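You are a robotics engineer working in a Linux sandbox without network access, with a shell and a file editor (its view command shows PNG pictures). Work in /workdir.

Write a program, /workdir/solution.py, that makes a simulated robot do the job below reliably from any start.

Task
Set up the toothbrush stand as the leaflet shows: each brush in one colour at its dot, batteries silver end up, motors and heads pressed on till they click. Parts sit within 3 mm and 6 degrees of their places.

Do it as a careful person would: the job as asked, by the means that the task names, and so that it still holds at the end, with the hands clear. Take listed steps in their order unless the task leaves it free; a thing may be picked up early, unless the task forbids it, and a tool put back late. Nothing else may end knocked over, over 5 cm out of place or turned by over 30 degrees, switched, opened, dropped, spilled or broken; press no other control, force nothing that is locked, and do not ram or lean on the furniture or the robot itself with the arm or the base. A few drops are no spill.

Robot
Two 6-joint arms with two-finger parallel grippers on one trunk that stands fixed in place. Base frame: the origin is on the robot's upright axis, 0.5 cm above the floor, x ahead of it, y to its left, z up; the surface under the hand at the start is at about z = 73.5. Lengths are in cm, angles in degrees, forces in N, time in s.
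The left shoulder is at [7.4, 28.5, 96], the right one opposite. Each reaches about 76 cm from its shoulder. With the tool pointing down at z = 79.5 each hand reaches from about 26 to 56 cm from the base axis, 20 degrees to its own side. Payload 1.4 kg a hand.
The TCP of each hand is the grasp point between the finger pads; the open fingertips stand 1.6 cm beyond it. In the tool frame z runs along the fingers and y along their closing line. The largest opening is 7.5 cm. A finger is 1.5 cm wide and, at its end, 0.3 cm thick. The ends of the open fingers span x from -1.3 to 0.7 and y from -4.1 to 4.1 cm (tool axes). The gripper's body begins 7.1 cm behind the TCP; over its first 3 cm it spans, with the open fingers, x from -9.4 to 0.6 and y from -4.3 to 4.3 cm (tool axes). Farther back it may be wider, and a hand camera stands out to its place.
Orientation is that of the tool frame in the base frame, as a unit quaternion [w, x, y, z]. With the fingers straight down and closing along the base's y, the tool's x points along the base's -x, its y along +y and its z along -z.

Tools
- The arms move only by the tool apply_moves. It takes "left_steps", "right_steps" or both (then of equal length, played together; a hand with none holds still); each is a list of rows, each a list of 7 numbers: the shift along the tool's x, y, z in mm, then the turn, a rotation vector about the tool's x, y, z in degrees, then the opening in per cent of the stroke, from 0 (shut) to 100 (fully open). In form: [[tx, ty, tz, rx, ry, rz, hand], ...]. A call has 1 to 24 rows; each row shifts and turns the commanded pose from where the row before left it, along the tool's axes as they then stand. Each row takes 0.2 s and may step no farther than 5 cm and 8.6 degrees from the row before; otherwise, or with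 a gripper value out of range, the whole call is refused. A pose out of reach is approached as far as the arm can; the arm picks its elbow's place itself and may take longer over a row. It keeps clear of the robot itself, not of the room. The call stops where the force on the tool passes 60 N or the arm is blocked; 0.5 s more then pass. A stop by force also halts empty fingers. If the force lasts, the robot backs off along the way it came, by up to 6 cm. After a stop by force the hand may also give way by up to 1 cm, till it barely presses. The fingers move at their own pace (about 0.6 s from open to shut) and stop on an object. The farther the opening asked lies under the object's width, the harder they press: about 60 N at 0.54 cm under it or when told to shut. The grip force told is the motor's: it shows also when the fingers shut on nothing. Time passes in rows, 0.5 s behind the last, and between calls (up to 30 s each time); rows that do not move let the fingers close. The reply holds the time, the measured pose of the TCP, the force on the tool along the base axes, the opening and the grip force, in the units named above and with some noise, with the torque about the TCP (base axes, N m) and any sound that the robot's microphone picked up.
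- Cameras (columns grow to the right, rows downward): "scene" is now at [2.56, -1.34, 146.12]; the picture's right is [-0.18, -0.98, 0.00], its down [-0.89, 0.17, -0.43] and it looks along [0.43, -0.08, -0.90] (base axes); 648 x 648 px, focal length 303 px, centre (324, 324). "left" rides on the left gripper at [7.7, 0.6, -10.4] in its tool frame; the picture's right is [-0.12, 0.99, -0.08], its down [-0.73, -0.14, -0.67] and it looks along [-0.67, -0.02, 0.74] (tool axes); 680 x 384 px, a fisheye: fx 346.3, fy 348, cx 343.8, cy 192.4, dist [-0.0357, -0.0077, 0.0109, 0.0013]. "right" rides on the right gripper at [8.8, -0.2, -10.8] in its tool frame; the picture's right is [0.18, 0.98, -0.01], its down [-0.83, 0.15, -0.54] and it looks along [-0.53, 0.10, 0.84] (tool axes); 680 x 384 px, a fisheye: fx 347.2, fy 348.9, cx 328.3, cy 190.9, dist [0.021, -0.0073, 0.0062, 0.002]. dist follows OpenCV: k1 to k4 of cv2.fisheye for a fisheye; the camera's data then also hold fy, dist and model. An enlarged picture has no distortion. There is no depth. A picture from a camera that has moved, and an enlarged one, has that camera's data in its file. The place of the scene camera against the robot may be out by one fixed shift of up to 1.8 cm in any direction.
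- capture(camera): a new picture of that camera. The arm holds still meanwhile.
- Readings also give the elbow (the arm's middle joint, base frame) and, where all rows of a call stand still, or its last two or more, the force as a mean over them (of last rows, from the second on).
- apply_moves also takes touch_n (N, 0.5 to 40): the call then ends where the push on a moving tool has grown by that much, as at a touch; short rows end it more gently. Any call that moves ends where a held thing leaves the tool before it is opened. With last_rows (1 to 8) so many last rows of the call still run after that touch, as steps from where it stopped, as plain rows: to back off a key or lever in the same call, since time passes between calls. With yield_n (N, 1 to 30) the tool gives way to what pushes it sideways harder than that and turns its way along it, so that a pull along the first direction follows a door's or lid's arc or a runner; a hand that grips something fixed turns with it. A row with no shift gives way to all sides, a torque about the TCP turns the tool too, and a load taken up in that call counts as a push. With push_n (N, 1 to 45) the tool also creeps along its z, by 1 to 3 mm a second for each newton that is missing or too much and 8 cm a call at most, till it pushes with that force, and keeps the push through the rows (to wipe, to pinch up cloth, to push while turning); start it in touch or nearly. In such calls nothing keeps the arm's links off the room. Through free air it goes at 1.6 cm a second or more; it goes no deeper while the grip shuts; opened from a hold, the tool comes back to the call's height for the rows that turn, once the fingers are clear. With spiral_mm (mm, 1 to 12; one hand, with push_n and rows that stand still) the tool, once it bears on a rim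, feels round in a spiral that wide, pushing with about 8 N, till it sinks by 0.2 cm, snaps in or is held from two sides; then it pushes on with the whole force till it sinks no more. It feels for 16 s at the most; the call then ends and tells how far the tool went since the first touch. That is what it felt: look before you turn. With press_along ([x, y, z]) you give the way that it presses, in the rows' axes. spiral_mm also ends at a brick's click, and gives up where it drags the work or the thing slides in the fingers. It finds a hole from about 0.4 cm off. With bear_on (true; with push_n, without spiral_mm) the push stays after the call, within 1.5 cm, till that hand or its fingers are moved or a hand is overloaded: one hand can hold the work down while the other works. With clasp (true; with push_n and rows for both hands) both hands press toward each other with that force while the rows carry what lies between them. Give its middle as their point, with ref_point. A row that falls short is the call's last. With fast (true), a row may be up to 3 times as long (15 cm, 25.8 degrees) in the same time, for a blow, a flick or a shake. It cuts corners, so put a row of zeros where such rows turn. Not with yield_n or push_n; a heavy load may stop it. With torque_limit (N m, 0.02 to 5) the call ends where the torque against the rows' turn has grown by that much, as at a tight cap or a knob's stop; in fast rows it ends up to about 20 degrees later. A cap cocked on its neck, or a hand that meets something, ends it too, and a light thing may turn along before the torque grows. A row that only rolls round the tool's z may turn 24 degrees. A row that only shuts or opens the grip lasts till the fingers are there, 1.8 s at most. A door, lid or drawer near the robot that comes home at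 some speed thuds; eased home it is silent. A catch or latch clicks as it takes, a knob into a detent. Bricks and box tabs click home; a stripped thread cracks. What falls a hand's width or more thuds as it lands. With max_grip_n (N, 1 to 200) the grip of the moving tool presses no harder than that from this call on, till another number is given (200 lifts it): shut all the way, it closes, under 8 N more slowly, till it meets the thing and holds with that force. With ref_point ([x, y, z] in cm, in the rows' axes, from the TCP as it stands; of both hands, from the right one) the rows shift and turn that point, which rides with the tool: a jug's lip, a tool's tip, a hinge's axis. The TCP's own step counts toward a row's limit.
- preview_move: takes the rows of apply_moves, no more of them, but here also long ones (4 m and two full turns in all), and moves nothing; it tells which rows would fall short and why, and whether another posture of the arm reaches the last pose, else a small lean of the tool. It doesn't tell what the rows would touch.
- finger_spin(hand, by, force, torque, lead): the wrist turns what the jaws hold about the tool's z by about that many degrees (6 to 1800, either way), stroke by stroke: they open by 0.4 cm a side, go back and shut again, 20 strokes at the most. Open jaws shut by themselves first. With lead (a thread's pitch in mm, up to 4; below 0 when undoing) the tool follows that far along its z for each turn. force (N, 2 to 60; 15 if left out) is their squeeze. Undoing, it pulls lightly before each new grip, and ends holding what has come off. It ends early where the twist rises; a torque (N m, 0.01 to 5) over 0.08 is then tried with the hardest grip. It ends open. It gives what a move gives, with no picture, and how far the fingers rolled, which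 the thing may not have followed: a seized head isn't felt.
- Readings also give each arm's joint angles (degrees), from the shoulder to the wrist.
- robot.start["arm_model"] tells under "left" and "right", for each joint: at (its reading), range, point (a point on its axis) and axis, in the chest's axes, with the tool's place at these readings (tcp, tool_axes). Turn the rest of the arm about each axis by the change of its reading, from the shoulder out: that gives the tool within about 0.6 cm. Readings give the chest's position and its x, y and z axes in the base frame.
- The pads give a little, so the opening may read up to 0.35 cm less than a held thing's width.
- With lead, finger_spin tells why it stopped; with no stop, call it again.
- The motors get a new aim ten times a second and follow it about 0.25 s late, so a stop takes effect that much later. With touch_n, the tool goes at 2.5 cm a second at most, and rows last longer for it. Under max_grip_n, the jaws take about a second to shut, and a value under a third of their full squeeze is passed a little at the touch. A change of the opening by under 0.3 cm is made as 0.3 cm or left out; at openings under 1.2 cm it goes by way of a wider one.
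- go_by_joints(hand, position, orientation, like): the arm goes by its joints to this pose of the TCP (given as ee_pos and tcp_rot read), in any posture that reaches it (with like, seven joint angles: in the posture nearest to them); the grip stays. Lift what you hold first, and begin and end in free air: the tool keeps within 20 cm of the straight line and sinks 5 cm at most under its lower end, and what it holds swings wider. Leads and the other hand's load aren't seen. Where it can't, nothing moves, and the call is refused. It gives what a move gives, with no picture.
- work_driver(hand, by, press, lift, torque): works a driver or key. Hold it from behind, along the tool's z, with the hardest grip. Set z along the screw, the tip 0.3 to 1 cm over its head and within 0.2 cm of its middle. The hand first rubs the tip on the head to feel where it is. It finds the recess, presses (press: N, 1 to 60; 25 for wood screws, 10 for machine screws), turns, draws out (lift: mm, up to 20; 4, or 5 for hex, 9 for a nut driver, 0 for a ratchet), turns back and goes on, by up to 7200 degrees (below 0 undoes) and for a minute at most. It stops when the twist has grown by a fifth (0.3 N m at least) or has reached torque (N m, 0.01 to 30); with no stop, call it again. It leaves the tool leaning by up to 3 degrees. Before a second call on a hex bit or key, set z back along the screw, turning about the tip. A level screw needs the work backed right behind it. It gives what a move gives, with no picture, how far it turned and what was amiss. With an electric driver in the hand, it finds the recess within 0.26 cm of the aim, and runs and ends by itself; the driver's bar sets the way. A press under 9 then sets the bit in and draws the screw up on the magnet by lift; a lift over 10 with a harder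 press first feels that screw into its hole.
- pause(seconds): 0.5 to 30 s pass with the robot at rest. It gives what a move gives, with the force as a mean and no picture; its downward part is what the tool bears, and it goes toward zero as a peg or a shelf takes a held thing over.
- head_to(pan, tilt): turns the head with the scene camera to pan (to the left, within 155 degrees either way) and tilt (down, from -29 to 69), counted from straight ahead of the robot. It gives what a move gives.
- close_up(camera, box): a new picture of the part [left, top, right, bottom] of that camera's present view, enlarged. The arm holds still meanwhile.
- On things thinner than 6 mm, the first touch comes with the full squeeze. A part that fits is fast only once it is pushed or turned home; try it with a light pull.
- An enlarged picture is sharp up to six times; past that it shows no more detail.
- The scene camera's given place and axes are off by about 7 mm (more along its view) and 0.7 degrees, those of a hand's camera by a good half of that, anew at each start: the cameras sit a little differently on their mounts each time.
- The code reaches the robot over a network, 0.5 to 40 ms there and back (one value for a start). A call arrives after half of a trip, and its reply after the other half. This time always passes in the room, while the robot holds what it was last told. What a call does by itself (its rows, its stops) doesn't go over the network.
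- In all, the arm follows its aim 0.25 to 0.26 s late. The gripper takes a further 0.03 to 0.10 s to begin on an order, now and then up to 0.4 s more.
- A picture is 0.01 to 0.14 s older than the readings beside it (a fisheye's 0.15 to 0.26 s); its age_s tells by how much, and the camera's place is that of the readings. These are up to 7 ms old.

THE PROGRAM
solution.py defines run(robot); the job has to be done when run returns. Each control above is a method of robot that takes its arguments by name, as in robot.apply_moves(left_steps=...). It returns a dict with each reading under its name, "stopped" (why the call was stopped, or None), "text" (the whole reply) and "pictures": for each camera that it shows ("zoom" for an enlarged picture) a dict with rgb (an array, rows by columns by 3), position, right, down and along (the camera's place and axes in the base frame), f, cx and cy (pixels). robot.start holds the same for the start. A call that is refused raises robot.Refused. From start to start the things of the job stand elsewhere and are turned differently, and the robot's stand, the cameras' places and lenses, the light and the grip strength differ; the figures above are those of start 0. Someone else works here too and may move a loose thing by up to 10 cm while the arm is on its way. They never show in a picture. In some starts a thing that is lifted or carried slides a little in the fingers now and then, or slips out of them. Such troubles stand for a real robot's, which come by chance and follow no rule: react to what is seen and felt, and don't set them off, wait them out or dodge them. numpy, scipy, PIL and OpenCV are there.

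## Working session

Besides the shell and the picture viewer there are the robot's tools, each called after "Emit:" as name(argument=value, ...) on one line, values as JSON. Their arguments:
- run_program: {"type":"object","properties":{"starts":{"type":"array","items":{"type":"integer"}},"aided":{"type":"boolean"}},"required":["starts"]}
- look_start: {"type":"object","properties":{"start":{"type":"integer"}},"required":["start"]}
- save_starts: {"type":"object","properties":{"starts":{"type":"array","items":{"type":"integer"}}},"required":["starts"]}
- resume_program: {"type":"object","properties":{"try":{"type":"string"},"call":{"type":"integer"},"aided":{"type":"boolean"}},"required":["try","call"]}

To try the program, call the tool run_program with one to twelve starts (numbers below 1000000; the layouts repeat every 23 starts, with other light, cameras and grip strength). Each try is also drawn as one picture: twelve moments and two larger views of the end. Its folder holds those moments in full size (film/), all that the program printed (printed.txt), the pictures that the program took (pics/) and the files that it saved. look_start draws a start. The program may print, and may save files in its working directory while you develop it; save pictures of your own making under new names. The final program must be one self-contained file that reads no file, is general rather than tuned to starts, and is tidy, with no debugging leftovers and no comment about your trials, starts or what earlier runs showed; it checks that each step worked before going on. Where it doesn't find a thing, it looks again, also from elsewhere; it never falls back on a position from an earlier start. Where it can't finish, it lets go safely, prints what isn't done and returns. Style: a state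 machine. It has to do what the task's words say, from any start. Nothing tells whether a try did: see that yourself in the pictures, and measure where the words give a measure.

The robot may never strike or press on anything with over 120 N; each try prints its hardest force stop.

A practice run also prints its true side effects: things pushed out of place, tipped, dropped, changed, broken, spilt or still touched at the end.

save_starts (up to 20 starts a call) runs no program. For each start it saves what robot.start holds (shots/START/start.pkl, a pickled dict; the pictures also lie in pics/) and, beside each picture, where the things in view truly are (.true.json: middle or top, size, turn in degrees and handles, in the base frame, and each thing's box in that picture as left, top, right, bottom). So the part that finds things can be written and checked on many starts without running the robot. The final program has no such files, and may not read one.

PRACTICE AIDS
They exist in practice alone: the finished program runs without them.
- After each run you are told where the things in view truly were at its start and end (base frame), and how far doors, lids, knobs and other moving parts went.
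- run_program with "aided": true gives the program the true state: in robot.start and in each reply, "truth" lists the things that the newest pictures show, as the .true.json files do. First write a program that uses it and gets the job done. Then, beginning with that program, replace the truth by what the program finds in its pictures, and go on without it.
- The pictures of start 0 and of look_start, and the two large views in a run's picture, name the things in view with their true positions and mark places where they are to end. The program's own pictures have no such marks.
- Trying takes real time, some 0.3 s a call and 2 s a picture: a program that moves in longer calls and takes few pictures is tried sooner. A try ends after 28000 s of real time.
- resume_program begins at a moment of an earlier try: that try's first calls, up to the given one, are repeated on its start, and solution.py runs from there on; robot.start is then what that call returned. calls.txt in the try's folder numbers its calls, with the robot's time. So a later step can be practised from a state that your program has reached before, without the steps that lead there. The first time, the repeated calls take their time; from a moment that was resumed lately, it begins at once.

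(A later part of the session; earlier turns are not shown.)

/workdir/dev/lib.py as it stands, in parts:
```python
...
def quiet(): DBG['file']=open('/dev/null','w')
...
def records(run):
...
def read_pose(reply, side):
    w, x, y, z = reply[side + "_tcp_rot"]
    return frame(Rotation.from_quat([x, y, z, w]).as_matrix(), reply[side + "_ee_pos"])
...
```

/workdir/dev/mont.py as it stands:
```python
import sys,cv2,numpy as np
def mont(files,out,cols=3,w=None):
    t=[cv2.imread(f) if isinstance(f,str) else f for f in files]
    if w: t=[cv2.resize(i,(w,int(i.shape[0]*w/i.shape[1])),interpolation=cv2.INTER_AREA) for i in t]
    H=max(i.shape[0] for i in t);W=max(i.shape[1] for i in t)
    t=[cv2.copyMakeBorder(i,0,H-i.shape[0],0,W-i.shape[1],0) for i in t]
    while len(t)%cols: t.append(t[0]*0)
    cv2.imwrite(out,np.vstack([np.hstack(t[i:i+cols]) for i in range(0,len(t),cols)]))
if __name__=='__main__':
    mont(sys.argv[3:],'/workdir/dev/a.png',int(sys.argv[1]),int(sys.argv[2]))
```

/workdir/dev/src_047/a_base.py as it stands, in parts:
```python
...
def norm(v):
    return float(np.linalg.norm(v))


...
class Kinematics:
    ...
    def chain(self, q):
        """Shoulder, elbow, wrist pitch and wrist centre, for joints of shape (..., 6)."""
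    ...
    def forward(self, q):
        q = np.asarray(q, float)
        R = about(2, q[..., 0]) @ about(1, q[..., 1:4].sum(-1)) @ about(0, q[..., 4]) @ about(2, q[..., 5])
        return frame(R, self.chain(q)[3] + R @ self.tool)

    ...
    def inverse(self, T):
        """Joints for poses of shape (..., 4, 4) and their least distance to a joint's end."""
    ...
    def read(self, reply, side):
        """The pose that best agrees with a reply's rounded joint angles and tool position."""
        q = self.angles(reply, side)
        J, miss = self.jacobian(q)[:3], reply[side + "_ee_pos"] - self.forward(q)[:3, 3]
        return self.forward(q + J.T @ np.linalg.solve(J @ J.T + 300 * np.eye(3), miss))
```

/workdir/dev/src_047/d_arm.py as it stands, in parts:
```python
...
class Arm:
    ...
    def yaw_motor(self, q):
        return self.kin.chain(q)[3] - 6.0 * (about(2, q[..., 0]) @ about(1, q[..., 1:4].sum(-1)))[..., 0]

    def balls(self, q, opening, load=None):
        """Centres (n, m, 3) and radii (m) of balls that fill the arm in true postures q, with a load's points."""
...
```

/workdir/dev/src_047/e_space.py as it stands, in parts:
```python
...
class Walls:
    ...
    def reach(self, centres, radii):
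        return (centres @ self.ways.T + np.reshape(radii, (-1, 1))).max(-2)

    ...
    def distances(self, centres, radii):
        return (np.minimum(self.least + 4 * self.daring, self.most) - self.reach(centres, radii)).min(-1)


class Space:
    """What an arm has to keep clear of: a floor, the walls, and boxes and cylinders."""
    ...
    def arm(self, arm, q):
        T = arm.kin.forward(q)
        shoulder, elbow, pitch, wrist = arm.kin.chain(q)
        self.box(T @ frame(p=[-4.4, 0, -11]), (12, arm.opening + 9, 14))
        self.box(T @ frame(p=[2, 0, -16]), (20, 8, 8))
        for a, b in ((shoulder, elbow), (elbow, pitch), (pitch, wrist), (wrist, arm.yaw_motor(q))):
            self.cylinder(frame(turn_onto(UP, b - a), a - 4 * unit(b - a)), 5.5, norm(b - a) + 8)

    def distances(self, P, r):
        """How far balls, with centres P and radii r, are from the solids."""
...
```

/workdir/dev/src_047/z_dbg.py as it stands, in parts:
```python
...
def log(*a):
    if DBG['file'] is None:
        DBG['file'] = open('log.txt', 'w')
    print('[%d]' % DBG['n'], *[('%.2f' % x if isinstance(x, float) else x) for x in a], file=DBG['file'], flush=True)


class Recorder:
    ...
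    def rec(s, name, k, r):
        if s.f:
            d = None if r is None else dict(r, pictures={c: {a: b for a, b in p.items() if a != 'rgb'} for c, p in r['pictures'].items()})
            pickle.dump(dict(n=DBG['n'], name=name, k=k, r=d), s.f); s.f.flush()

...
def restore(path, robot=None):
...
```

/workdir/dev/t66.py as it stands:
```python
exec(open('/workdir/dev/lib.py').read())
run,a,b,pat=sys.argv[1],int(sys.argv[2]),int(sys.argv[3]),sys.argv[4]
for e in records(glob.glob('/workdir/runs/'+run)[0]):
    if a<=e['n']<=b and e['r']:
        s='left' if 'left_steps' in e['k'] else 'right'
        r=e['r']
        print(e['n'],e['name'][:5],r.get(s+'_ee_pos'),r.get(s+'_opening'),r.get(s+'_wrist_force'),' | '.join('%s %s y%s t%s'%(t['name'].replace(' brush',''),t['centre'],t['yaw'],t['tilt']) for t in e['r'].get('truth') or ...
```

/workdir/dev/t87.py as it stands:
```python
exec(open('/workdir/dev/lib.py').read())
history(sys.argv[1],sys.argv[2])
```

```bash
cd /workdir && grep -c "meet the other" runs/0[345]*/log.txt | grep -v ":0"; grep -ho "(row [0-9]*: [a-z ']*" runs/0[345]*/log.txt | sed 's/(row [0-9]*: //' | sort | uniq -c; sed -n '/^class Kinematics/,/^class /p' src/a_base.py; cat > dev/t122.py <<'EOF'
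exec(open('/workdir/dev/lib.py').read())
quiet()
def segdist(a,b,c,d):
    s=np.linspace(0,1,41)[:,None]; P=a+s*(b-a); Q=c+s*(d-c); D=np.linalg.norm(P[:,None]-Q,axis=2); i,j=np.unravel_index(D.argmin(),D.shape); return D.min(),i/40,j/40
def segs(arm,q):
    sh,el,pi,wr=arm.kin.chain(q); T=arm.kin.forward(q)
    return dict(upper=(sh,el),fore=(el,pi),wr=(pi,wr),hand=(wr,T[:3,3]),cam=((T@arm.mount)[:3,3],)*2,yaw=(arm.yaw_motor(q),)*2)
EV=[]
for run in sorted(glob.glob('/workdir/runs/0[345]*')):
    if not os.path.exists(run+'/log.txt') or not os.path.exists(run+'/rec.pkl'): continue
    ev=re.findall(r'\[(\d+)\] REPLY None \[.(left|right) hand out of reach.*?row (\d+): the arm would meet the other',open(run+'/log.txt').read())
    if not ev: continue
    L={e['n']:e for e in records(run)}
    try: job=restore(sorted(glob.glob(run+'/ck/ck_*.pkl'))[0])
    except Exception as e: continue
    for n,side,row in ev[:6]:
        if int(n) not in L: continue
        r=L[int(n)]['r']; a=job.arms[side=='right']; b=a.other
        qa,qb=(x.kin.inverse(read_pose(r,x.side))[0] for x in (a,b))
        A,B=segs(a,qa),segs(b,qb)
        D=sorted((segdist(*A[i],*B[j]),i,j) for i in A for j in B)
        sp=Space(60,job.world.walls); sp.solids=[]; sp.arm(b,qb); C,R=a.balls(qa[None],r[side+'_opening'])
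        EV.append((run,int(n),side,qa,qb))
        print(run[-13:],n,side,'row',row,'mine %.1f'%sp.distances(C[0],R+6).min().__add__(6),' | '.join('%s%.1f-%s%.1f %.1f'%(i,d[1],j,d[2],d[0]) for d,i,j in D[:4]))
pickle.dump(EV,open('/workdir/dev/ev.pkl','wb'))
EOF
python3 dev/t122.py
```

```text
runs/034_start132/log.txt:2
runs/036_start1003/log.txt:1
runs/043_start1025/log.txt:1
runs/046_start1035/log.txt:1
runs/050_start1047/log.txt:1
runs/050_start1049/log.txt:5
runs/050_start1058/log.txt:2
runs/050_start1098/log.txt:35
     48 the arm would meet the other arm
     49 the arm would meet the robot's body
class Kinematics:
    """Closed-form model of one arm: yaw, three pitches, wrist yaw and roll."""

    def __init__(self, model, chest):
        pts = np.array(model["point"]) + chest
        at = np.radians(model["at"])
        axes = np.array(model["tool_axes"])
        tcp = np.array(model["tcp"]) + chest
        self.base = np.array([pts[0, 0], pts[0, 1], pts[1, 2]])
        self.offset = norm(pts[1] - self.base)
        self.upper = norm(pts[3] - pts[1])
        self.fore = norm(pts[4] - pts[3])
        self.bend = at[3] - angle_between(pts[3] - pts[1], pts[4] - pts[3])
        yaw_axis = unit(model["axis"][5])
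        wrist = pts[5] + yaw_axis * ((pts[6] - pts[5]) @ yaw_axis)
        self.link = norm(wrist - pts[4])
        self.tool = axes @ (tcp - wrist)
        span = np.radians(np.array(model["range"])[[0, 1, 3, 4, 5, 6]])
        self.sense = np.ones(6)
        if model["axis"][0][2] < 0:
            span[0], self.sense[[0, 4, 5]] = -span[0, ::-1], -1
        span[2, 0] = self.bend
        span[4] -= math.pi / 2
        self.low, self.high = span.T

    def chain(self, q):
        """Shoulder, elbow, wrist pitch and wrist centre, for joints of shape (..., 6)."""
        q = np.asarray(q, float)
        out = np.stack([np.cos(q[..., 0]), np.sin(q[..., 0]), 0 * q[..., 0]], -1)

        def way(a):
            return np.sin(a)[..., None] * out + np.cos(a)[..., None] * UP

        shoulder = self.base + self.offset * out
        elbow = shoulder + self.upper * way(q[..., 1])
        pitch = elbow + self.fore * way(q[..., 1] + q[..., 2] - self.bend)
        wrist = pitch + self.link * way(q[..., 1] + q[..., 2] + q[..., 3])
        return shoulder, elbow, pitch, wrist

    def forward(self, q):
        q = np.asarray(q, float)
        R = about(2, q[..., 0]) @ about(1, q[..., 1:4].sum(-1)) @ about(0, q[..., 4]) @ about(2, q[..., 5])
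        return frame(R, self.chain(q)[3] + R @ self.tool)

    def axes(self, q):
        """A point on each joint's axis and its direction."""
        shoulder, elbow, pitch, wrist = self.chain(q)
        R = about(2, q[0]) @ about(1, q[1:4].sum())
        side = R[:, 1]
        roll = (R @ about(0, q[4]))[:, 2]
        return (np.array([self.base, shoulder, elbow, pitch, wrist, wrist]),
                np.array([UP, side, side, side, R[:, 0], roll]))

    def jacobian(self, q, point=None):
        at, way = self.axes(q)
        point = self.forward(q)[:3, 3] if point is None else point
        return np.vstack([np.cross(way, point - at).T, way.T])

    def inverse(self, T):
        """Joints for poses of shape (..., 4, 4) and their least distance to a joint's end."""
        R = T[..., :3, :3]
        w = T[..., :3, 3] - R @ self.tool - self.base
        q0 = np.arctan2(w[..., 1], w[..., 0])
        c, s = np.cos(q0)[..., None], np.sin(q0)[..., None]
        radial = c * R[..., 0, :] + s * R[..., 1, :]
        side = c * R[..., 1, :] - s * R[..., 0, :]
        q4 = -np.arcsin(np.clip(side[..., 2], -1, 1))
        q5 = np.arctan2(side[..., 0], side[..., 1])
        total = np.arctan2(radial[..., 2], R[..., 2, 2]) % (2 * math.pi)
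        r = np.hypot(w[..., 0], w[..., 1]) - self.offset - self.link * np.sin(total)
        z = w[..., 2] - self.link * np.cos(total)
        cosine = (r * r + z * z - self.upper ** 2 - self.fore ** 2) / (2 * self.upper * self.fore)
        fold = np.arccos(np.clip(cosine, -1, 1))
        q1 = np.arctan2(r, z) - np.arctan2(self.fore * np.sin(fold), self.upper + self.fore * np.cos(fold))
        q2 = fold + self.bend
        q = np.stack([q0, q1, q2, total - q1 - q2, q4, q5], -1)
        room = np.minimum(q - self.low, self.high - q)
        room[..., 2] = np.where(cosine > 1, 1 - cosine, np.minimum(0.4 * fold, room[..., 2]))
        return q, room.min(-1)

    def bent(self, q, least):
        """Postures with the wrist drawn in until the elbow is bent that much, since a straight arm is unsteady."""
        return q + np.maximum(self.bend + least - q[..., 2:3], 0) * [0, -0.5, 1, -0.5, 0, 0]

    def as_read(self, q):
        """Joints as the robot counts them."""
        return np.insert(np.degrees(self.sense * q) + [0, 0, 0, 0, 90, 0], 2, 0).tolist()

    def angles(self, reply, side):
        return self.sense * np.radians(np.delete(reply[side + "_joint angles"], 2) - [0, 0, 0, 0, 90, 0])

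    def read(self, reply, side):
        """The pose that best agrees with a reply's rounded joint angles and tool position."""
        q = self.angles(reply, side)
        J, miss = self.jacobian(q)[:3], reply[side + "_ee_pos"] - self.forward(q)[:3, 3]
        return self.forward(q + J.T @ np.linalg.solve(J @ J.T + 300 * np.eye(3), miss))
/034_start132 908 right row 14 mine -0.3 cam0.0-yaw0.0 5.6 | cam0.0-wr0.8 11.2 | cam0.0-hand0.0 11.3 | hand0.8-yaw0.0 11.9
/034_start132 913 right row 1 mine 0.5 cam0.0-yaw0.0 6.3 | hand0.9-yaw0.0 11.7 | cam0.0-wr0.7 11.9 | cam0.0-hand0.0 12.1
036_start1003 1158 right row 5 mine 0.1 yaw0.0-upper0.9 9.9 | yaw0.0-fore0.0 10.1 | cam0.0-fore0.4 13.8 | hand0.1-upper0.9 15.4
043_start1025 578 left row 5 mine 1.6 wr0.0-fore0.1 11.5 | fore1.0-fore0.1 11.5 | wr0.0-upper1.0 11.7 | fore1.0-upper1.0 11.7
046_start1035 941 left row 21 mine 3.4 hand1.0-fore0.9 12.7 | hand1.0-wr0.0 12.8 | yaw0.0-fore0.3 14.7 | hand1.0-hand0.0 15.2
050_start1047 430 right row 7 mine 3.6 hand1.0-fore0.6 13.7 | hand1.0-wr0.0 17.6 | hand1.0-upper0.7 17.9 | hand1.0-hand0.0 20.9
050_start1049 1136 right row 3 mine 3.7 hand1.0-fore0.3 11.2 | hand1.0-upper1.0 13.7 | hand1.0-wr0.1 20.7 | hand1.0-hand0.0 21.7
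050_start1049 1141 right row 1 mine 3.6 hand1.0-fore0.2 11.4 | hand1.0-upper1.0 13.0 | hand1.0-hand0.1 21.2 | hand1.0-wr0.8 21.3
050_start1049 1153 right row 3 mine 3.5 hand1.0-fore0.3 11.0 | hand1.0-upper1.0 13.7 | hand1.0-wr0.1 20.2 | hand1.0-hand0.0 21.4
050_start1049 1165 right row 3 mine 3.8 hand1.0-fore0.3 11.5 | hand1.0-upper1.0 14.0 | hand1.0-wr0.1 20.6 | hand1.0-hand0.0 21.6
050_start1049 1176 right row 24 mine 3.4 hand1.0-fore0.3 11.0 | hand1.0-upper1.0 13.6 | hand1.0-wr0.0 20.5 | hand1.0-hand0.0 21.8
050_start1058 940 left row 21 mine 3.5 hand1.0-fore0.9 13.0 | hand1.0-wr0.0 13.0 | yaw0.0-fore0.3 14.3 | hand1.0-hand0.0 15.4
050_start1058 970 left row 14 mine 3.4 hand1.0-fore0.9 12.9 | hand1.0-wr0.0 13.0 | yaw0.0-fore0.3 14.9 | hand1.0-hand0.0 15.7
050_start1098 621 right row 21 mine 3.2 hand1.0-fore0.3 13.1 | hand1.0-upper1.0 14.7 | hand1.0-cam0.0 20.5 | yaw0.0-fore0.0 20.8
050_start1098 624 left row 1 mine -0.5 fore0.3-hand1.0 13.1 | upper1.0-hand1.0 14.8 | cam0.0-hand1.0 20.4 | fore0.0-yaw0.0 20.8
050_start1098 627 left row 1 mine -0.5 fore0.3-hand1.0 13.1 | upper1.0-hand1.0 14.8 | cam0.0-hand1.0 20.4 | fore0.0-yaw0.0 20.8
050_start1098 630 left row 1 mine -0.5 fore0.3-hand1.0 13.1 | upper1.0-hand1.0 14.8 | cam0.0-hand1.0 20.4 | fore0.0-yaw0.0 20.8
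050_start1098 633 left row 1 mine -0.5 fore0.3-hand1.0 13.1 | upper1.0-hand1.0 14.8 | cam0.0-hand1.0 20.4 | fore0.0-yaw0.0 20.8
050_start1098 636 left row 1 mine -0.5 fore0.3-hand1.0 13.1 | upper1.0-hand1.0 14.8 | cam0.0-hand1.0 20.4 | fore0.0-yaw0.0 20.8
```

```bash
cd /workdir && grep -c "meet the robot" runs/0[345]*/log.txt | grep -v ":0"; awk '/leg beaker/{c=1} c' runs/050_start1051/log.txt | grep -v "creep\|moved before\|\] stand \|\] base " | cut -c1-170 | head -120; python3 dev/t87.py 050_start1051 beaker
```

```text
runs/031_start161/log.txt:3
runs/031_start322/log.txt:19
runs/031_start391/log.txt:26
runs/036_start1007/log.txt:1
[872] leg beaker right cost 5.10 g -35.00 1.10 skew 0.00 3 [51.79  2.78 74.76]
[872] == APPROACH beaker t=1308 real=1507 MB=241/283
[874] tight route 0.40 -3.50 [-0.14  3.45] [3, 17]
[878] loose beaker 0.98 0.66 [-0.02 -0.03  0.18 -0.02 -0.   -0.03]
[878] == GRASP beaker t=1326 real=1517 MB=241/283
[880] poise 1 [3, 4] [0.01 0.02] 0.65 fold 93.45
[881] dipped [0.09 0.03 0.11] 1.25 [ 1.26 -0.01  0.01]
[882] loose beaker 0.98 0.68 [ 0.08  0.05  0.13  0.01 -0.02  0.02]
[882] grasp miss [ 0.01  0.03 -0.03] gap 7.50
[883] poise 1 [3, 4] [ 0.03 -0.01] -0.05 fold 93.47
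[885] closed 5.49 5.47 21.80
[886] == CARRY beaker t=1337 real=1524 MB=242/283
[894] watch 2 1.00 0.99 32.00
[896] held beaker [0.74 0.71 0.72] [-0.11 -0.09 -0.01  0.9  -0.17  0.29]
[896] == ALIGN beaker t=1355 real=1545 MB=242/283
[899] poise 2 [3, 4] [-0.02  0.03] 1.06 fold 41.04
[901] held beaker [0.76 0.72 0.73] [ 0.04  0.04  0.01 -0.23  0.08 -0.08]
[901] poised [-0.16  0.01] 0.97 tilt [-0.32 -1.  ]
[903] poise 2 [3, 4] [-0.04  0.01] 0.93 fold 41.21
[905] held beaker [0.77 0.7  0.74] [ 0.11 -0.09  0.01  0.29  0.34  0.1 ]
[905] poised [-0.14 -0.23] 0.93 tilt [-0.46 -1.13]
[909] poise 4 [3, 4] [-0.03  0.  ] 0.91 fold 41.25
[911] held beaker [0.77 0.7  0.74] [ 0.02  0.03  0.04 -0.31  0.1  -0.09]
[911] poised [-0.09 -0.09] 0.91 tilt [-0.49 -1.4 ]
[916] poise 5 [3, 4] [-0.01 -0.03] 0.87 fold 41.23
[918] held beaker [0.76 0.73 0.74] [-0.01  0.04  0.01 -0.18  0.03 -0.05]
[918] poised [-0.08 -0.04] 0.88 tilt [-0.51 -1.53]
[918] == INSERT beaker t=1374 real=1571 MB=242/283
[919] dipped [-0.15 -0.19  0.48] 1.73 [1.14 0.13 0.01]
[920] dipped [-0.14 -0.32  0.27] 1.93 [ 0.33 -0.04 -0.01]
[921] dipped [-0.2  -0.42 -0.09] 1.84 [ 0.39  0.04 -0.1 ]
[923] held beaker [0.79 0.76 0.76] [-0.19 -0.2   0.11  1.27 -0.77  0.39]
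[923] seen at [-0.19 -0.19 -0.91] True
[924] sunk [-0.16  0.07 -0.12] tilt [ 0.42 -0.24] [-5.81 -8.63  0.91]
[924] == RELEASE beaker t=1382 real=1584 MB=242/283
[927] == CHECK beaker t=1387 real=1589 MB=242/283
[929] check beaker [0.55 0.47 0.53] [-0.01  0.   -0.05  0.29  0.05  0.  ] False
[929] TROUBLE the beaker isn't home yet
[929] == RECOVER beaker t=1387 real=1592 MB=242/283
[932] == CHOOSE beaker t=1393 real=1595 MB=242/283
[932] == SEARCH beaker t=1393 real=1595 MB=242/283
[945] census beaker 0.60 [52.62  1.9  77.35] True True
[945] == CHOOSE beaker t=1421 real=1611 MB=242/283
[945] leg beaker left cost 3.63 g -30.00 0.30 skew 0.00 3 [51.79  2.78 74.76]
[945] == APPROACH beaker t=1421 real=1611 MB=242/283
[949] loose beaker 0.83 0.43 [-0.83  1.23  0.22  0.03 -0.   -0.01]
[949] TROUBLE the beaker isn't where it was
[949] == RECOVER beaker t=1432 real=1618 MB=242/283
[952] == CHOOSE beaker t=1437 real=1620 MB=242/283
[952] == SEARCH beaker t=1437 real=1620 MB=242/283
[961] census beaker 0.57 [52.68  2.23 77.36] True True
[961] == CHOOSE beaker t=1453 real=1630 MB=242/283
[961] leg beaker left cost 3.97 g 40.00 0.30 skew 0.00 3 [51.79  2.78 74.76]
[961] == APPROACH beaker t=1453 real=1631 MB=242/283
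[964] loose beaker 0.86 0.54 [-1.33 -0.71  0.52 -0.12  0.8   3.08]
[964] == CHOOSE beaker t=1459 real=1634 MB=242/283
[964] leg beaker left cost 3.43 g 40.00 0.70 skew 0.00 3 [51.79  2.78 74.76]
[964] == APPROACH beaker t=1459 real=1635 MB=242/283
[967] loose beaker 0.93 0.51 [ 0.07  0.46  0.33  0.03 -0.07  0.13]
[967] == GRASP beaker t=1463 real=1638 MB=242/283
[970] poise 2 [3, 4] [ 0.06 -0.07] 1.19 fold 42.95
[971] dipped [ 0.13 -0.11  0.33] 1.59 [ 0.97 -0.01  0.  ]
[972] dipped [ 0.18 -0.14  0.33] 1.98 [-0.02  0.07 -0.22]
[973] dipped [-0.06 -0.06 -0.49] 1.50 [ 0.84  0.14 -0.08]
[974] dipped [ 0.   -0.03 -0.4 ] -2.03 [-0.18 -0.07  0.02]
[975] loose beaker 0.88 0.37 [ 0.15 -0.21  0.26 -0.09 -0.46  7.07]
[975] TROUBLE the beaker isn't where it was
[975] == RECOVER beaker t=1473 real=1644 MB=242/283
[978] == CHOOSE beaker t=1478 real=1646 MB=242/283
[978] == SEARCH beaker t=1478 real=1646 MB=242/283
[988] census beaker 0.62 [53.04  2.41 77.35] True True
[988] == CHOOSE beaker t=1499 real=1658 MB=242/283
[988] leg beaker left cost 6.59 g 65.00 1.10 skew 0.00 3 [51.79  2.78 74.76]
[988] == APPROACH beaker t=1499 real=1659 MB=242/283
[995] loose beaker 0.85 0.52 [-0.38 -1.05  0.48 -0.1   0.06 -0.25]
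[998] == CHOOSE beaker t=1522 real=1674 MB=242/283
[998] leg beaker left cost 6.11 g 70.00 0.70 skew 0.00 3 [51.79  2.78 74.76]
[998] == APPROACH beaker t=1522 real=1675 MB=242/283
[1003] loose beaker 0.89 0.55 [ 0.02  0.11  0.35 -0.34 -0.61  3.7 ]
[1005] == GRASP beaker t=1540 real=1685 MB=242/283
[1007] poise 1 [2, 4] [-0.04  0.05] 0.84 fold 104.86
[1008] dipped [-0.09  0.16 -0.36] 0.86 [ 1.35 -0.03  0.  ]
[1009] dipped [-0.03  0.23 -0.33] -1.86 [-0.18 -0.03  0.1 ]
[1010] dipped [0.1  0.21 0.14] -1.70 [-0.52  0.01 -0.  ]
[1011] loose beaker 0.72 0.48 [ 0.46 -0.3   0.3  -0.03  0.1  -2.67]
[1011] TROUBLE the beaker isn't where it was
[1011] == RECOVER beaker t=1547 real=1689 MB=242/283
[1014] == CHOOSE beaker t=1551 real=1691 MB=242/283
[1014] == SEARCH beaker t=1551 real=1691 MB=242/283
[1024] census beaker 0.29 [53.05  2.59 77.36] True True
[1024] == CHOOSE beaker t=1571 real=1704 MB=242/283
[1024] leg beaker left cost 8.91 g -55.00 1.10 skew 0.00 3 [51.79  2.78 74.76]
[1024] == APPROACH beaker t=1571 real=1704 MB=242/283
[1028] loose beaker 0.83 0.56 [-1.31 -0.21  0.22 -0.94  0.23 -4.98]
[1028] == CHOOSE beaker t=1580 real=1709 MB=242/283
[1028] leg beaker left cost 8.53 g -55.00 1.10 skew 0.00 3 [51.79  2.78 74.76]
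[1028] == APPROACH beaker t=1580 real=1710 MB=242/283
[1031] loose beaker 0.85 0.57 [ 0.01 -0.49  0.19 -1.04  0.17  2.43]
[1031] == GRASP beaker t=1583 real=1712 MB=242/283
[1034] poise 2 [3, 4] [0.05 0.09] 1.06 fold 64.65
[1035] dipped [ 0.02  0.12 -0.04] 1.47 [ 1.26  0.07 -0.01]
[1036] loose beaker 0.87 0.42 [ 0.    0.31  0.31 -0.09  0.09 -5.31]
[1036] TROUBLE the beaker isn't where it was
[1036] == RECOVER beaker t=1589 real=1717 MB=241/283
[1039] == CHOOSE beaker t=1594 real=1719 MB=241/283
[1039] == SEARCH beaker t=1594 real=1719 MB=241/283
[1048] census beaker 0.67 [52.68  2.09 77.36] True True
[1048] == CHOOSE beaker t=1610 real=1729 MB=241/283
[1048] leg beaker left cost 11.65 g -20.00 0.70 skew 0.00 3 [51.79  2.78 74.76]
[1048] == APPROACH beaker t=1610 real=1731 MB=241/283
[1052] loose beaker 0.84 0.52 [-0.54  1.58  0.26  1.08  0.01  1.4 ]
[1052] == CHOOSE beaker t=1623 real=1738 MB=241/283
[1052] leg beaker left cost 10.23 g -20.00 1.10 skew 0.00 3 [51.79  2.78 74.76]
[1052] == APPROACH beaker t=1623 real=1739 MB=241/283
[1055] loose beaker 0.86 0.48 [-0.27 -0.17  0.23 -0.01  0.01  0.3 ]
[1055] == GRASP beaker t=1628 real=1743 MB=241/283
[1059] poise 3 [3, 4] [ 0.05 -0.03] 1.16 fold 41.24
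[1060] dipped [ 0.1  -0.04  0.24] 1.66 [ 1.03  0.05 -0.02]
[1061] loose beaker 0.86 0.42 [-0.23 -0.45  0.31  0.1  -0.04 -1.84]
[1061] TROUBLE the beaker isn't where it was
0 yellow rinsing beaker [31.3, -44.1, 77.2] 103.0 0 [73.1, 81.4]
886 yellow rinsing beaker [31.5, -44.1, 80.1] 103.0 0 [75.9, 84.2]
887 yellow rinsing beaker [49.9, 0.2, 99.8] -152.0 2 [95.5, 104.1]
888 yellow rinsing beaker [52.1, 2.7, 83.2] -152.0 1 [79.0, 87.4]
897 yellow rinsing beaker [52.0, 2.9, 81.0] -152.0 1 [76.7, 85.2]
899 yellow rinsing beaker [52.0, 2.9, 80.8] -152.0 1 [76.6, 85.1]
906 yellow rinsing beaker [52.1, 3.1, 80.7] -152.0 2 [76.5, 85.0]
912 yellow rinsing beaker [52.2, 3.3, 80.8] -152.0 2 [76.5, 85.1]
914 yellow rinsing beaker [51.9, 3.0, 80.6] -152.0 2 [76.4, 84.9]
916 yellow rinsing beaker [52.1, 3.1, 80.8] -152.0 2 [76.5, 85.0]
919 yellow rinsing beaker [51.9, 2.9, 79.7] -152.0 1 [75.5, 83.9]
920 yellow rinsing beaker [51.9, 2.7, 79.5] -152.0 1 [75.3, 83.7]
921 yellow rinsing beaker [51.9, 2.7, 79.2] -152.0 0 [75.0, 83.3]
924 yellow rinsing beaker [52.0, 2.8, 78.8] -153.0 1 [74.6, 83.0]
1116 yellow rinsing beaker [51.8, 2.8, 81.3] -152.0 0 [77.1, 85.5]
1117 yellow rinsing beaker [51.9, 2.7, 82.5] -138.0 1 [78.3, 86.7]
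1126 yellow rinsing beaker [51.9, 2.5, 80.6] -138.0 0 [76.4, 84.8]
1128 yellow rinsing beaker [52.1, 2.6, 80.5] -138.0 0 [76.4, 84.7]
1134 yellow rinsing beaker [51.9, 2.7, 79.3] -138.0 1 [75.1, 83.5]
1137 yellow rinsing beaker [52.0, 2.6, 78.8] -138.0 0 [74.6, 82.9]
```

```bash
cd /workdir && python3 dev/mont.py 3 520 runs/050_start1051/ov/{928,929,878,922,923,1036}.jpg; grep -h "check beaker" runs/0{43,44,46,50}_*/log.txt | sed 's/.*beaker \[\([0-9. ]*\)\].*/\1/' | awk '{m=0; for(i=1;i<=NF;i++) if($i>m) m=$i; printf "%s ", m} END{print ""}'; cat src/g_find.py | sed -n '/^def census/,$p'
```

```text
0.87 0.77 0.91 0.8 0.84 0.77 0.73 0.91 0.75 0.84 0.87 0.88 0.7 0.9 0.79 0.83 0.76 0.92 0.79 0.87 0.81 0.88 0.71 0.65 0.9 0.7 0.6 0.78 0.8 0.66 0.94 0.76 0.64 0.83 0.88 0.83 0.88 0.69 0.58 0.92 0.68 0.83 0.77 0.8 0.77 0.85 0.79 0.9 0.85 0.95 0.89 0.76 0.87 0.87 0.76 0.71 0.55 0.88 0.7 0.86 0.74 0.85 0.71 0.72 0.76 0.88 0.75 
def census(views, wanted, known, stand, leaflet, shoulders):
    """Looks in some views for the wanted parts, and sets those that it finds where it finds them.
    A part that shows but faintly stays missing till that place has been looked over."""
    def on_table(p):
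        if cast(leaflet, view.eye, unit(p - view.eye)[None])[0] < norm(p - view.eye):
            return False
        return p[0] > -12 and min(norm((p - s)[:2]) for s in shoulders) < 85

    def clash(a, b):
        return norm((a.middle - b.middle)[:2]) < 0.9 * (a.kind.radius + b.kind.radius) + 0.3

    def alike(a, b):
        return ((a.kind, a.colour) == (b.kind, b.colour) and a.axis @ b.axis > 0.85
                and norm(a.middle - b.middle) < 0.9 + 0.5 * a.kind.radius)

    def score(lead):
        """What speaks for a part, from patches that no other part explains, less the views that speak against it."""
        backing = [g for g in groups[lead] if g.blob not in explained]
        return sum(max((g.merit for g in backing if g.view is v), default=0) for v in views) - 0.3 * against[lead]

    seen = []
    for view, colour in itertools.product(views, sorted({part.colour for part in wanted})):
        if colour not in view.glimpses:
            view.glimpses[colour] = glimpses(view, colour, stand, known, on_table)
        seen += view.glimpses[colour]
    groups = {lead: [g for g in seen if alike(g.part, lead.part)] for lead in seen}
    against = {lead: [shows(v, lead.part, [stand, *known, *leaflet]) for v in views].count(False)
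               for lead, group in groups.items() if lead.merit >= max(g.merit for g in group)}
    taken, explained = list(known), set()
    while against and max(map(score, against)) > 0.15:
        lead = max(against, key=score)
        found, group = copy.copy(lead.part), groups[lead]
        weights = [g.merit * (unit(g.part.middle - g.view.eye)[2] / g.view.pixel_size(g.part.middle)) ** 2 for g in group]
        found.pose = shifted(found.pose, np.average([g.part.middle for g in group], 0, weights) - found.middle)
        part = next((p for p in wanted if p not in taken and (p.kind, p.colour) == (found.kind, found.colour)), None)
        log('census', found, score(lead), found.middle, found.upright, part is not None)  #DBG
        if part and not any(clash(found, other) for other in taken):
            sure = score(lead) > 0.7 or looked_over(views, found.middle) or part.sought > 1
            part.pose, part.scale, part.state = found.pose, found.scale, "loose" if sure else "missing"
            taken.append(part)
        if any(alike(found, other) for other in taken):
            explained |= {g.blob for g in group}
        del against[lead]
```

View /workdir/dev/a.png

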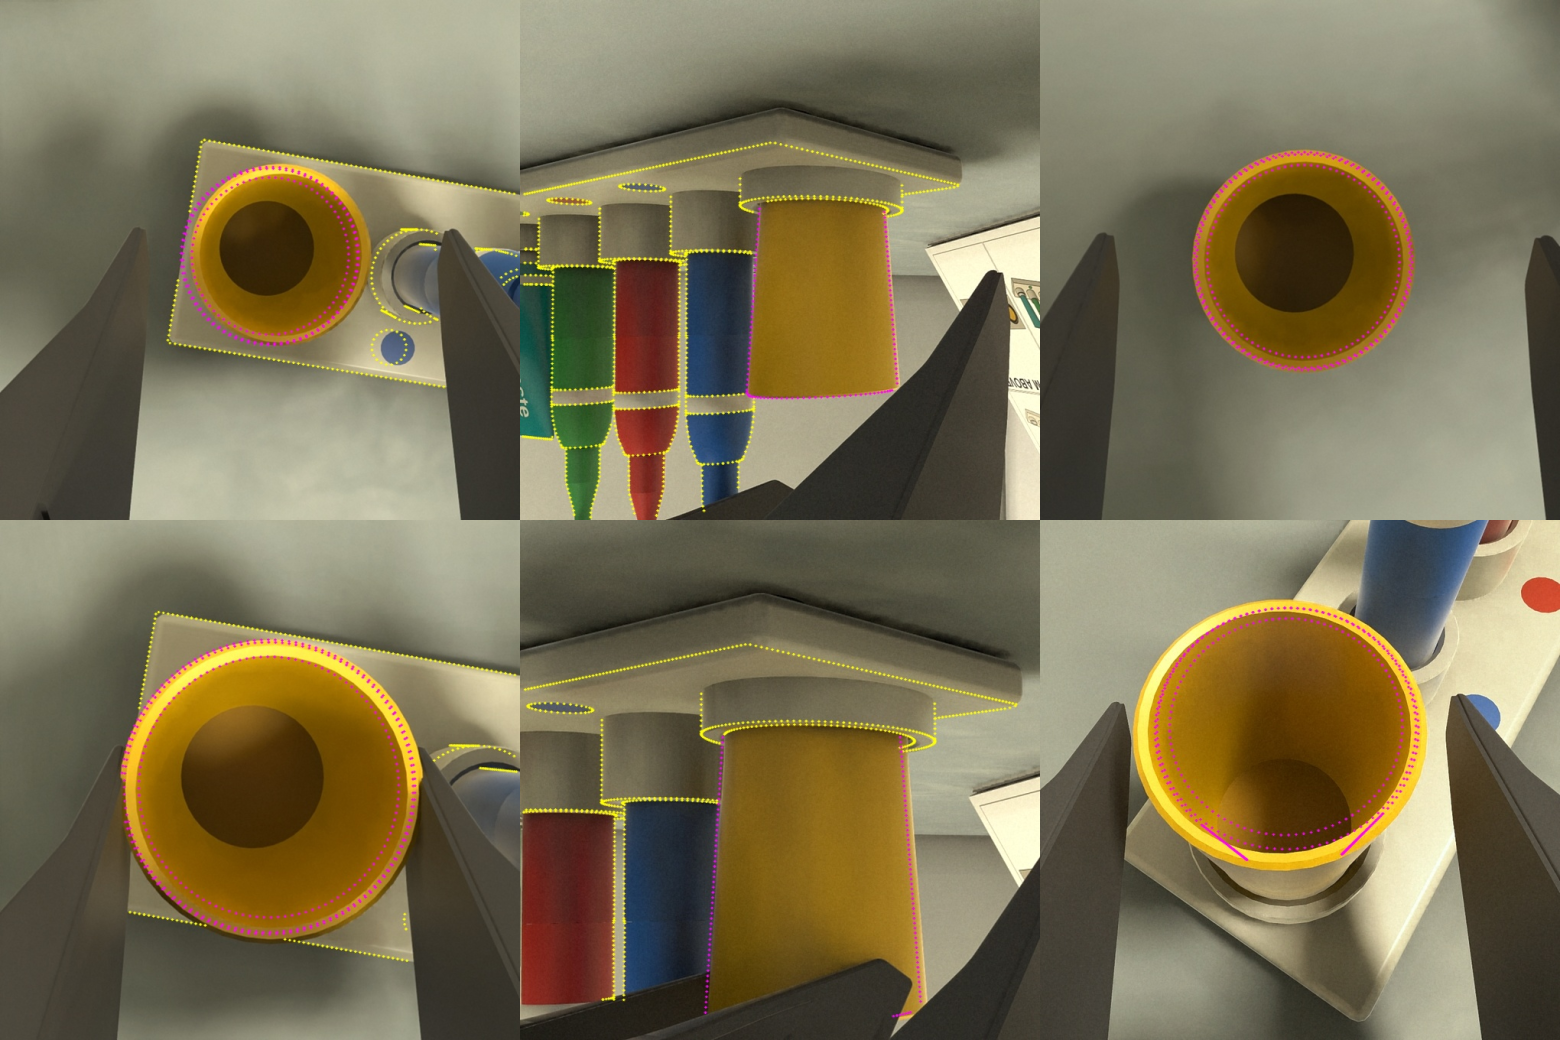

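```bash
cd /workdir && n=$(grep -n "TROUBLE the red motor" runs/050_start1053/log.txt | cut -d: -f1); head -$((n+25)) runs/050_start1053/log.txt | awk '/leg red motor/{c=1} c' | grep "leg \|watch\|poised\|seen at\|TROUBLE\|twist\|sunk" | cut -c1-130 | tail -62; grep -A12 "def share" src/b_vision.py
```

```text
[464] leg red motor right cost 8.80 g -40.00 1.10 skew 0.00 None [ 28.   -20.    73.86]
[504] watch 2 1.00 0.68 32.00
[513] leg red motor right cost 1.85 g 10.00 0.70 skew 0.00 1 [35.05  0.29 81.46]
[519] leg red motor right cost 1.18 g 10.00 0.70 skew 0.00 1 [35.05  0.29 81.46]
[536] watch 2 0.75 0.92 24.00
[545] poised [ 0.   -0.04] 1.08 tilt [-0.3  -1.36]
[551] seen at [0.21 0.17 0.97] False
[551] twist [0.4  0.84]
[555] poised [ 0.12 -0.01] 1.03 tilt [-0.49 -0.98]
[565] poised [-0.   -0.02] 1.04 tilt [ 0.22 -1.28]
[571] seen at [0.12 0.1  0.87] False
[571] twist [0.66 0.88]
[577] watch 2 0.62 0.99 24.00
[585] poised [0.04 0.11] 1.06 tilt [-1.07 -1.11]
[591] poised [-0.03  0.1 ] 1.06 tilt [-0.86 -1.12]
[600] poised [ 0.04 -0.03] 1.05 tilt [-1.05 -0.75]
[606] seen at [ 0.09 -0.07 -0.04] False
[609] twist [0.83 0.83]
[618] poised [-0.04  0.07] 0.54 tilt [-0.23 -1.05]
[622] poised [-0.01  0.03] 0.55 tilt [-0.41 -0.9 ]
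[628] seen at [-0.03  0.11 -0.06] False
[631] twist [0.85 0.85]
[637] poised [-0.04  0.08] 0.31 tilt [-0.84  0.18]
[642] poised [ 0.05 -0.02] 0.31 tilt [-1.1   0.41]
[648] seen at [ 0.2  -0.15 -0.  ] False
[651] twist [0.82 0.82]
[658] watch 2 0.75 0.94 24.00
[667] poised [-0.08  0.11] 0.78 tilt [-0.35 -1.49]
[670] poised [-0.04  0.03] 0.79 tilt [-0.44 -1.21]
[676] seen at [-0.14  0.28 -0.01] False
[679] twist [0.84 0.84]
[685] poised [0.   0.12] 0.71 tilt [-1.08 -0.88]
[688] poised [-0.02 -0.  ] 0.71 tilt [-1.06 -0.55]
[694] seen at [ 0.07  0.01 -0.  ] False
[697] twist [0.84 0.84]
[705] poised [0.02 0.02] 0.54 tilt [-0.62 -0.56]
[711] seen at [-0.03  0.04 -0.1 ] False
[714] TROUBLE the red motor doesn't go in
[717] leg red motor right cost 0.34 g 12.84 0.70 skew 0.00 None [ 28.   -20.    73.86]
[725] watch 2 1.00 0.24 42.00
[735] leg red motor right cost 1.62 g 10.00 0.70 skew 0.00 1 [35.05  0.29 81.46]
    def share(self, body):
        """The share of the body's expected edges that the pictures bear out."""
        good, count = self.support[id(body)]
        return good / max(count, 15)

    def spread(self, item):
        i = 6 * [id(f[0]) for f in self.free].index(id(item))
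        return self.cover[i:i + 6, i:i + 6]
```

```bash
cd /workdir && for s in 1046 1049; do echo "## $s"; awk '/leg tube/{c=1} /leg beaker/{c=0} c' runs/050_start$s/log.txt | grep "leg \|watch\|check\|TROUBLE\|spin\|sunk\|closed" | cut -c1-150; python3 dev/t87.py 050_start$s tube | tail -7; done; echo; awk '/leg green head/{c=1} /leg tube/{c=0} c' runs/050_start1049/log.txt | grep "leg \|watch\|check\|TROUBLE\|seen at\|sunk\|poise " | cut -c1-130 | head -50
```

```text
## 1046
[788] leg tube right cost 12.47 g 10.00 0.30 skew 0.00 None [ 52.   -30.    74.82]
[800] closed 1.10 1.35 25.60
[807] watch 2 1.00 0.85 32.00
[816] leg tube right cost 8.18 g 70.00 0.70 skew 0.00 4 [ 51.57 -11.8   76.31]
[836] closed 3.34 3.92 19.80
[844] watch 2 1.00 0.78 42.00
[869] sunk [-0.03  0.08  0.02] tilt [ 0.26 -0.64] [-5.81  0.04  3.58]
[878] check tube [0.84 0.8 ] [-0.03  0.07  0.   -0.14  0.13  5.33] False
[878] TROUBLE the tube isn't home yet
[881] leg tube right cost 7.65 g 70.00 0.30 skew 0.00 4 [ 51.54 -11.72  76.31]
[908] closed 3.37 3.92 20.60
[909] spin 5.68
[911] spin -0.04
[920] check tube [0.83 0.79] [-0.03 -0.02  0.02 -0.18 -0.63 -1.1 ] False
839 teal toothpaste tube [52.4, -12.4, 85.9] 159.0 1 [80.4, 91.4]
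847 teal toothpaste tube [52.2, -11.7, 83.7] 165.0 1 [78.3, 89.2]
851 teal toothpaste tube [52.3, -11.9, 83.5] 164.0 1 [78.1, 89.0]
865 teal toothpaste tube [52.1, -11.9, 82.8] 164.0 1 [77.3, 88.2]
866 teal toothpaste tube [52.0, -11.9, 82.1] 164.0 1 [76.7, 87.5]
869 teal toothpaste tube [52.0, -11.9, 81.7] 166.0 1 [76.3, 87.1]
910 teal toothpaste tube [51.9, -11.9, 81.7] 159.0 0 [76.3, 87.1]
## 1049
[1255] leg tube right cost 9.14 g 70.00 1.10 skew 0.00 4 [39.13  4.58 76.25]
[1264] leg tube right cost 8.32 g 70.00 1.10 skew 0.00 4 [39.13  4.58 76.25]
[1293] closed 3.49 4.04 20.30
[1301] watch 2 1.00 0.86 32.00
[1315] sunk [ 0.14  0.12 -0.06] tilt [-0.57 -0.19] [-2.04 -3.44  4.1 ]
[1324] check tube [0.87 0.83] [ 0.   -0.04 -0.03  0.26  0.53 -5.94] False
[1324] TROUBLE the tube isn't home yet
[1327] leg tube left cost 1.56 g -5.00 0.30 skew 0.00 4 [39.13  4.55 76.22]
[1346] closed 1.19 1.40 19.30
[1347] spin -6.15
[1349] spin -0.04
[1356] check tube [0.86 0.82] [-0.02  0.01 -0.16 -0.1   0.63  0.33] False
1295 teal toothpaste tube [40.2, 5.2, 109.3] 85.0 4 [103.5, 115.1]
1296 teal toothpaste tube [40.3, 4.9, 85.8] 84.0 3 [80.1, 91.5]
1304 teal toothpaste tube [40.1, 5.1, 83.8] 81.0 0 [78.2, 89.4]
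1312 teal toothpaste tube [40.0, 4.9, 82.5] 80.0 1 [76.8, 88.1]
1315 teal toothpaste tube [40.2, 4.9, 81.8] 79.0 0 [76.2, 87.4]
1348 teal toothpaste tube [40.2, 4.9, 82.0] 85.0 1 [76.4, 87.6]
1351 teal toothpaste tube [40.2, 5.0, 81.8] 85.0 0 [76.2, 87.4]

[760] leg green head right cost 8.61 g 40.00 0.30 skew 0.00 None [38.   -2.   74.71]
[766] leg green head right cost 9.24 g 40.00 0.30 skew 0.00 None [38.   -2.   74.71]
[773] leg green head right cost 4.90 g 35.00 0.30 skew 0.00 2 [39.67  9.78 87.61]
[778] poise 1 [3, 4] [-0.1   0.02] 0.94 fold 31.16
[785] poise 5 [3, 4] [-0.06  0.  ] -0.01 fold 31.15
[796] watch 2 1.00 0.93 24.00
[801] poise 2 [3, 4] [0.02 0.02] 1.05 fold 15.63
[811] poise 7 [3, 4] [ 0.2  -0.12] -0.12 fold 19.20
[817] poise 3 [3, 4] [-0.01  0.01] 1.01 fold 17.65
[827] poise 7 [3, 4] [-0.07  0.12] 0.30 fold 19.23
[837] poise 7 [3, 4] [0.   0.03] 0.56 fold 18.84
[845] seen at [0.78 0.55 0.05] False
[854] watch 2 1.00 0.93 32.00
[865] poise 7 [3, 4] [-0.13 -0.09] 0.14 fold 17.23
[869] poise 1 [3, 4] [ 0.02 -0.02] 0.21 fold 17.21
[879] poise 7 [3, 4] [-0.27 -0.55] 1.69 fold 12.15
[884] poise 3 [3, 4] [ 0.03 -0.02] 2.15 fold 11.13
[894] poise 7 [3, 4] [-0.15 -0.13] 2.63 fold 8.61
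[903] watch 2 1.00 0.90 32.00
[914] poise 7 [3, 4] [-0.06 -0.11] 3.53 fold 5.62
[924] poise 7 [3, 4] [-0.02  0.09] 4.14 fold 3.53
[931] poise 5 [3, 4] [-0.01  0.01] -0.07 fold 15.23
[942] poise 7 [3, 4] [-0.1  -0.13] 0.13 fold 12.71
[953] poise 7 [3, 4] [-0.19 -0.2 ] 0.02 fold 14.83
[958] seen at [ 0.56 -0.1   0.05] False
[968] watch 2 1.00 0.89 32.00
[979] poise 7 [3, 4] [-0.3  -0.27] 0.61 fold 8.74
[988] poise 7 [3, 4] [-0.   -0.03] 0.80 fold 11.32
[998] poise 7 [3, 4] [-0.16  0.02] -0.02 fold 13.11
[1009] poise 7 [3, 4] [-0.05  0.06] 1.26 fold 16.60
[1019] poise 7 [3, 4] [-0.1  -0.13] 2.41 fold 12.65
[1027] watch 2 1.00 0.90 32.00
[1038] poise 7 [3, 4] [ 0.1  -0.02] -1.45 fold 14.66
[1049] poise 7 [3, 4] [-0.06  0.19] 0.06 fold 12.93
[1061] poise 7 [3, 4] [0.26 0.48] 1.25 fold 11.01
[1071] poise 7 [3, 4] [-0.13 -0.08] 3.62 fold 2.91
[1074] poise 1 [3, 4] [-0.01 -0.02] 4.01 fold 3.33
[1080] seen at [-0.5  -0.8  -0.16] True
[1086] seen at [ 0.07 -0.94 -0.97] True
[1089] TROUBLE the arm fell short
[1093] leg green head right cost 7.58 g 34.83 0.30 skew 0.00 None [46.   -4.   74.71]
[1100] watch 2 0.88 0.91 32.00
[1109] leg green head left cost 2.05 g 25.00 0.30 skew 0.00 2 [39.67  9.78 87.61]
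[1117] poise 1 [3, 4] [-0.   -0.03] 1.66 fold 41.74
[1121] poise 1 [3, 4] [0.01 0.01] -0.40 fold 41.74
[1127] poise 1 [3, 4] [0.03 0.03] 0.07 fold 41.73
[1136] TROUBLE the arm fell short
[1140] leg green head left cost 2.65 g 25.36 0.30 skew 0.00 2 [39.67  9.78 87.61]
[1141] TROUBLE the arm fell short
[1145] leg green head left cost 3.76 g 25.36 0.30 skew 0.00 2 [39.67  9.78 87.61]
```

```bash
cd /workdir && python3 dev/t66.py 050_start1053 537 552 "red brush (motor|handle)" | cut -c1-200; for n in 600 606 622 628 642 648 670 676 688 694 705 711; do python3 dev/t66.py 050_start1053 $n $n "red brush (motor|handle)" | cut -c1-200; done;  awk '/^\[(53[6-9]|54[0-9]|55[01])\]/' runs/050_start1053/log.txt | cut -c1-140
```

```text
537 close None None None red handle [36.2, 0.3, 78.8] y40.0 t0 | red motor [36.4, 0.3, 89.2] y-102.0 t1
538 close None None None red handle [36.2, 0.3, 78.8] y40.0 t0 | red motor [36.4, 0.3, 89.2] y-102.0 t1
539 apply [35.84, 1.77, 86.8] 2.52 [1.5, -0.1, 2.9] red handle [36.2, 0.3, 78.8] y40.0 t0 | red motor [36.5, 0.4, 86.9] y-103.0 t1
540 apply [35.83, 1.7, 86.87] 2.52 [-0.9, 0.3, -0.3] red handle [36.2, 0.3, 78.8] y40.0 t1 | red motor [36.5, 0.4, 86.9] y-103.0 t1
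541 apply [35.77, 1.53, 86.86] 2.52 [-1.3, -1.2, 0.5] red handle [36.2, 0.2, 78.8] y39.0 t2 | red motor [36.4, 0.3, 86.9] y-103.0 t1
542 apply [35.9, 1.69, 86.87] 2.52 [0.6, 0.2, 1.4] red handle [36.2, 0.3, 78.8] y39.0 t1 | red motor [36.5, 0.5, 86.9] y-103.0 t1
543 apply [35.79, 1.65, 86.86] 2.52 [-2.1, -1.2, 0.2] red handle [36.2, 0.3, 78.8] y39.0 t2 | red motor [36.4, 0.4, 86.9] y-103.0 t1
544 close None None None red handle [36.2, 0.3, 78.8] y39.0 t2 | red motor [36.4, 0.4, 86.9] y-103.0 t1
545 close None None None red handle [36.2, 0.3, 78.8] y39.0 t2 | red motor [36.4, 0.4, 86.9] y-103.0 t1
546 apply [35.84, 1.76, 86.65] 2.52 [-3.7, -2.6, 6.4] red handle [36.2, 0.3, 78.8] y39.0 t1 | red motor [36.5, 0.6, 86.9] y-103.0 t1
547 apply [35.83, 1.81, 86.49] 2.52 [-3.7, -3.7, 11.6] red handle [36.2, 0.3, 78.8] y39.0 t1 | red motor [36.5, 0.6, 86.8] y-103.0 t1
548 apply [35.82, 1.79, 86.39] 2.52 [-3.4, -3.9, 14.7] red handle [36.2, 0.3, 78.8] y39.0 t1 | red motor [36.5, 0.6, 86.8] y-103.0 t2
549 apply [35.86, 1.82, 86.29] 2.52 [-2.7, -4.3, 15.6] red handle [36.2, 0.3, 78.8] y39.0 t1 | red motor [36.5, 0.6, 86.8] y-103.0 t3
550 close None None None red handle [36.2, 0.3, 78.8] y39.0 t1 | red motor [36.5, 0.6, 86.8] y-103.0 t3
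551 close None None None red handle [36.2, 0.3, 78.8] y39.0 t1 | red motor [36.5, 0.6, 86.7] y-103.0 t3
552 apply [35.86, 1.92, 86.83] 2.52 [4.2, 4.8, 4.1] red handle [36.2, 0.3, 78.8] y38.0 t0 | red motor [36.5, 0.6, 86.9] y-110.0 t0
600 close None None None red handle [36.2, 0.3, 78.8] y37.0 t0 | red motor [36.5, 0.4, 86.9] y-117.0 t1
606 close None None None red handle [36.3, 0.4, 78.8] y37.0 t1 | red motor [36.4, 0.4, 85.8] y-116.0 t1
622 close None None None red handle [36.3, 0.3, 78.8] y37.0 t0 | red motor [36.3, 0.6, 86.4] y-124.0 t1
628 close None None None red handle [36.3, 0.3, 78.8] y37.0 t1 | red motor [36.3, 0.5, 85.8] y-124.0 t1
642 close None None None red handle [36.3, 0.3, 78.8] y38.0 t0 | red motor [36.5, 0.3, 86.1] y-131.0 t1
648 close None None None red handle [36.3, 0.4, 78.8] y37.0 t1 | red motor [36.5, 0.3, 85.8] y-131.0 t1
670 close None None None red handle [36.3, 0.3, 78.8] y37.0 t0 | red motor [36.3, 0.7, 86.6] y-137.0 t1
676 close None None None red handle [36.3, 0.3, 78.8] y37.0 t1 | red motor [36.2, 0.6, 85.8] y-137.0 t1
688 close None None None red handle [36.3, 0.3, 78.8] y37.0 t0 | red motor [36.5, 0.5, 86.5] y-131.0 t1
694 close None None None red handle [36.3, 0.3, 78.8] y37.0 t1 | red motor [36.3, 0.4, 85.8] y-131.0 t1
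705 close None None None red handle [36.3, 0.3, 78.8] y36.0 t0 | red motor [36.3, 0.5, 86.4] y-137.0 t1
711 close None None None red handle [36.4, 0.3, 78.8] y37.0 t2 | red motor [36.4, 0.5, 85.8] y-137.0 t1
[536] moved before picture 0.05
[536] stand left 949 1210 [ 0.18 -0.24 -0.04  0.12  0.66 -0.31] 
[536] watch 2 0.75 0.92 24.00
[537] stand right 891 1220 [ 0.05 -0.01 -0.02  0.11  0.11  0.03] 
[537] base [-0.01  0.03  0.13] 152 184
[538] moved before picture 0.05
[538] stand left 635 736 [-0.15  0.08 -0.08 -0.14 -0.08  0.33] 
[538] base [0.04 0.05 0.01] 82 83
[538] held red motor [0.97 0.77] [-0.04  0.02  0.04  0.05  0.1  -0.  ]
[538] == ALIGN red motor t=832 real=912 MB=237/275
[543] poise 4 [3, 4] [-0.03  0.  ] 1.12 fold 67.47
[544] moved before picture 0.04
[544] stand right 949 1264 [ 0.04 -0.05 -0.14 -0.13  0.25 -0.05] 
[544] base [0.1  0.04 0.08] 141 184
[545] moved before picture 0.05
[545] stand left 760 933 [-0.06 -0.   -0.01  0.03  0.08 -0.03] 
[545] base [ 0.11 -0.01 -0.  ] 92 116
[545] held red motor [0.98 0.95] [ 0.06  0.04 -0.08 -0.04  0.   -0.  ]
[545] poised [ 0.   -0.04] 1.08 tilt [-0.3  -1.36]
[545] == INSERT red motor t=839 real=927 MB=237/275
[546] dipped [0.27 0.3  1.57] 3.14 [ 0.57 -0.44  0.08]
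[547] dipped [0.24 0.32 1.42] 4.34 [ 1.02 -1.36  1.22]
[548] dipped [0.17 0.25 1.34] 5.04 [ 1.31 -1.99  2.  ]
[549] dipped [0.16 0.23 1.26] 5.41 [ 1.54 -2.36  2.17]
[550] moved before picture 0.04
[550] stand right 886 1220 [-0.09 -0.11  0.21  0.13 -0.3   0.06] 
[550] base [ 0.04 -0.02  0.15] 125 151
[551] moved before picture 0.05
[551] stand left 792 909 [-0.1  -0.04 -0.02 -0.1  -0.08 -0.03] 
[551] base [ 0.06 -0.01  0.02] 102 117
[551] held red motor [0.98 0.8 ] [-0.04  0.01  0.02  0.03  0.09 -0.  ]
[551] seen at [0.21 0.17 0.97] False
[551] twist [0.4  0.84]
[551] == ALIGN red motor t=847 real=950 MB=237/275
```

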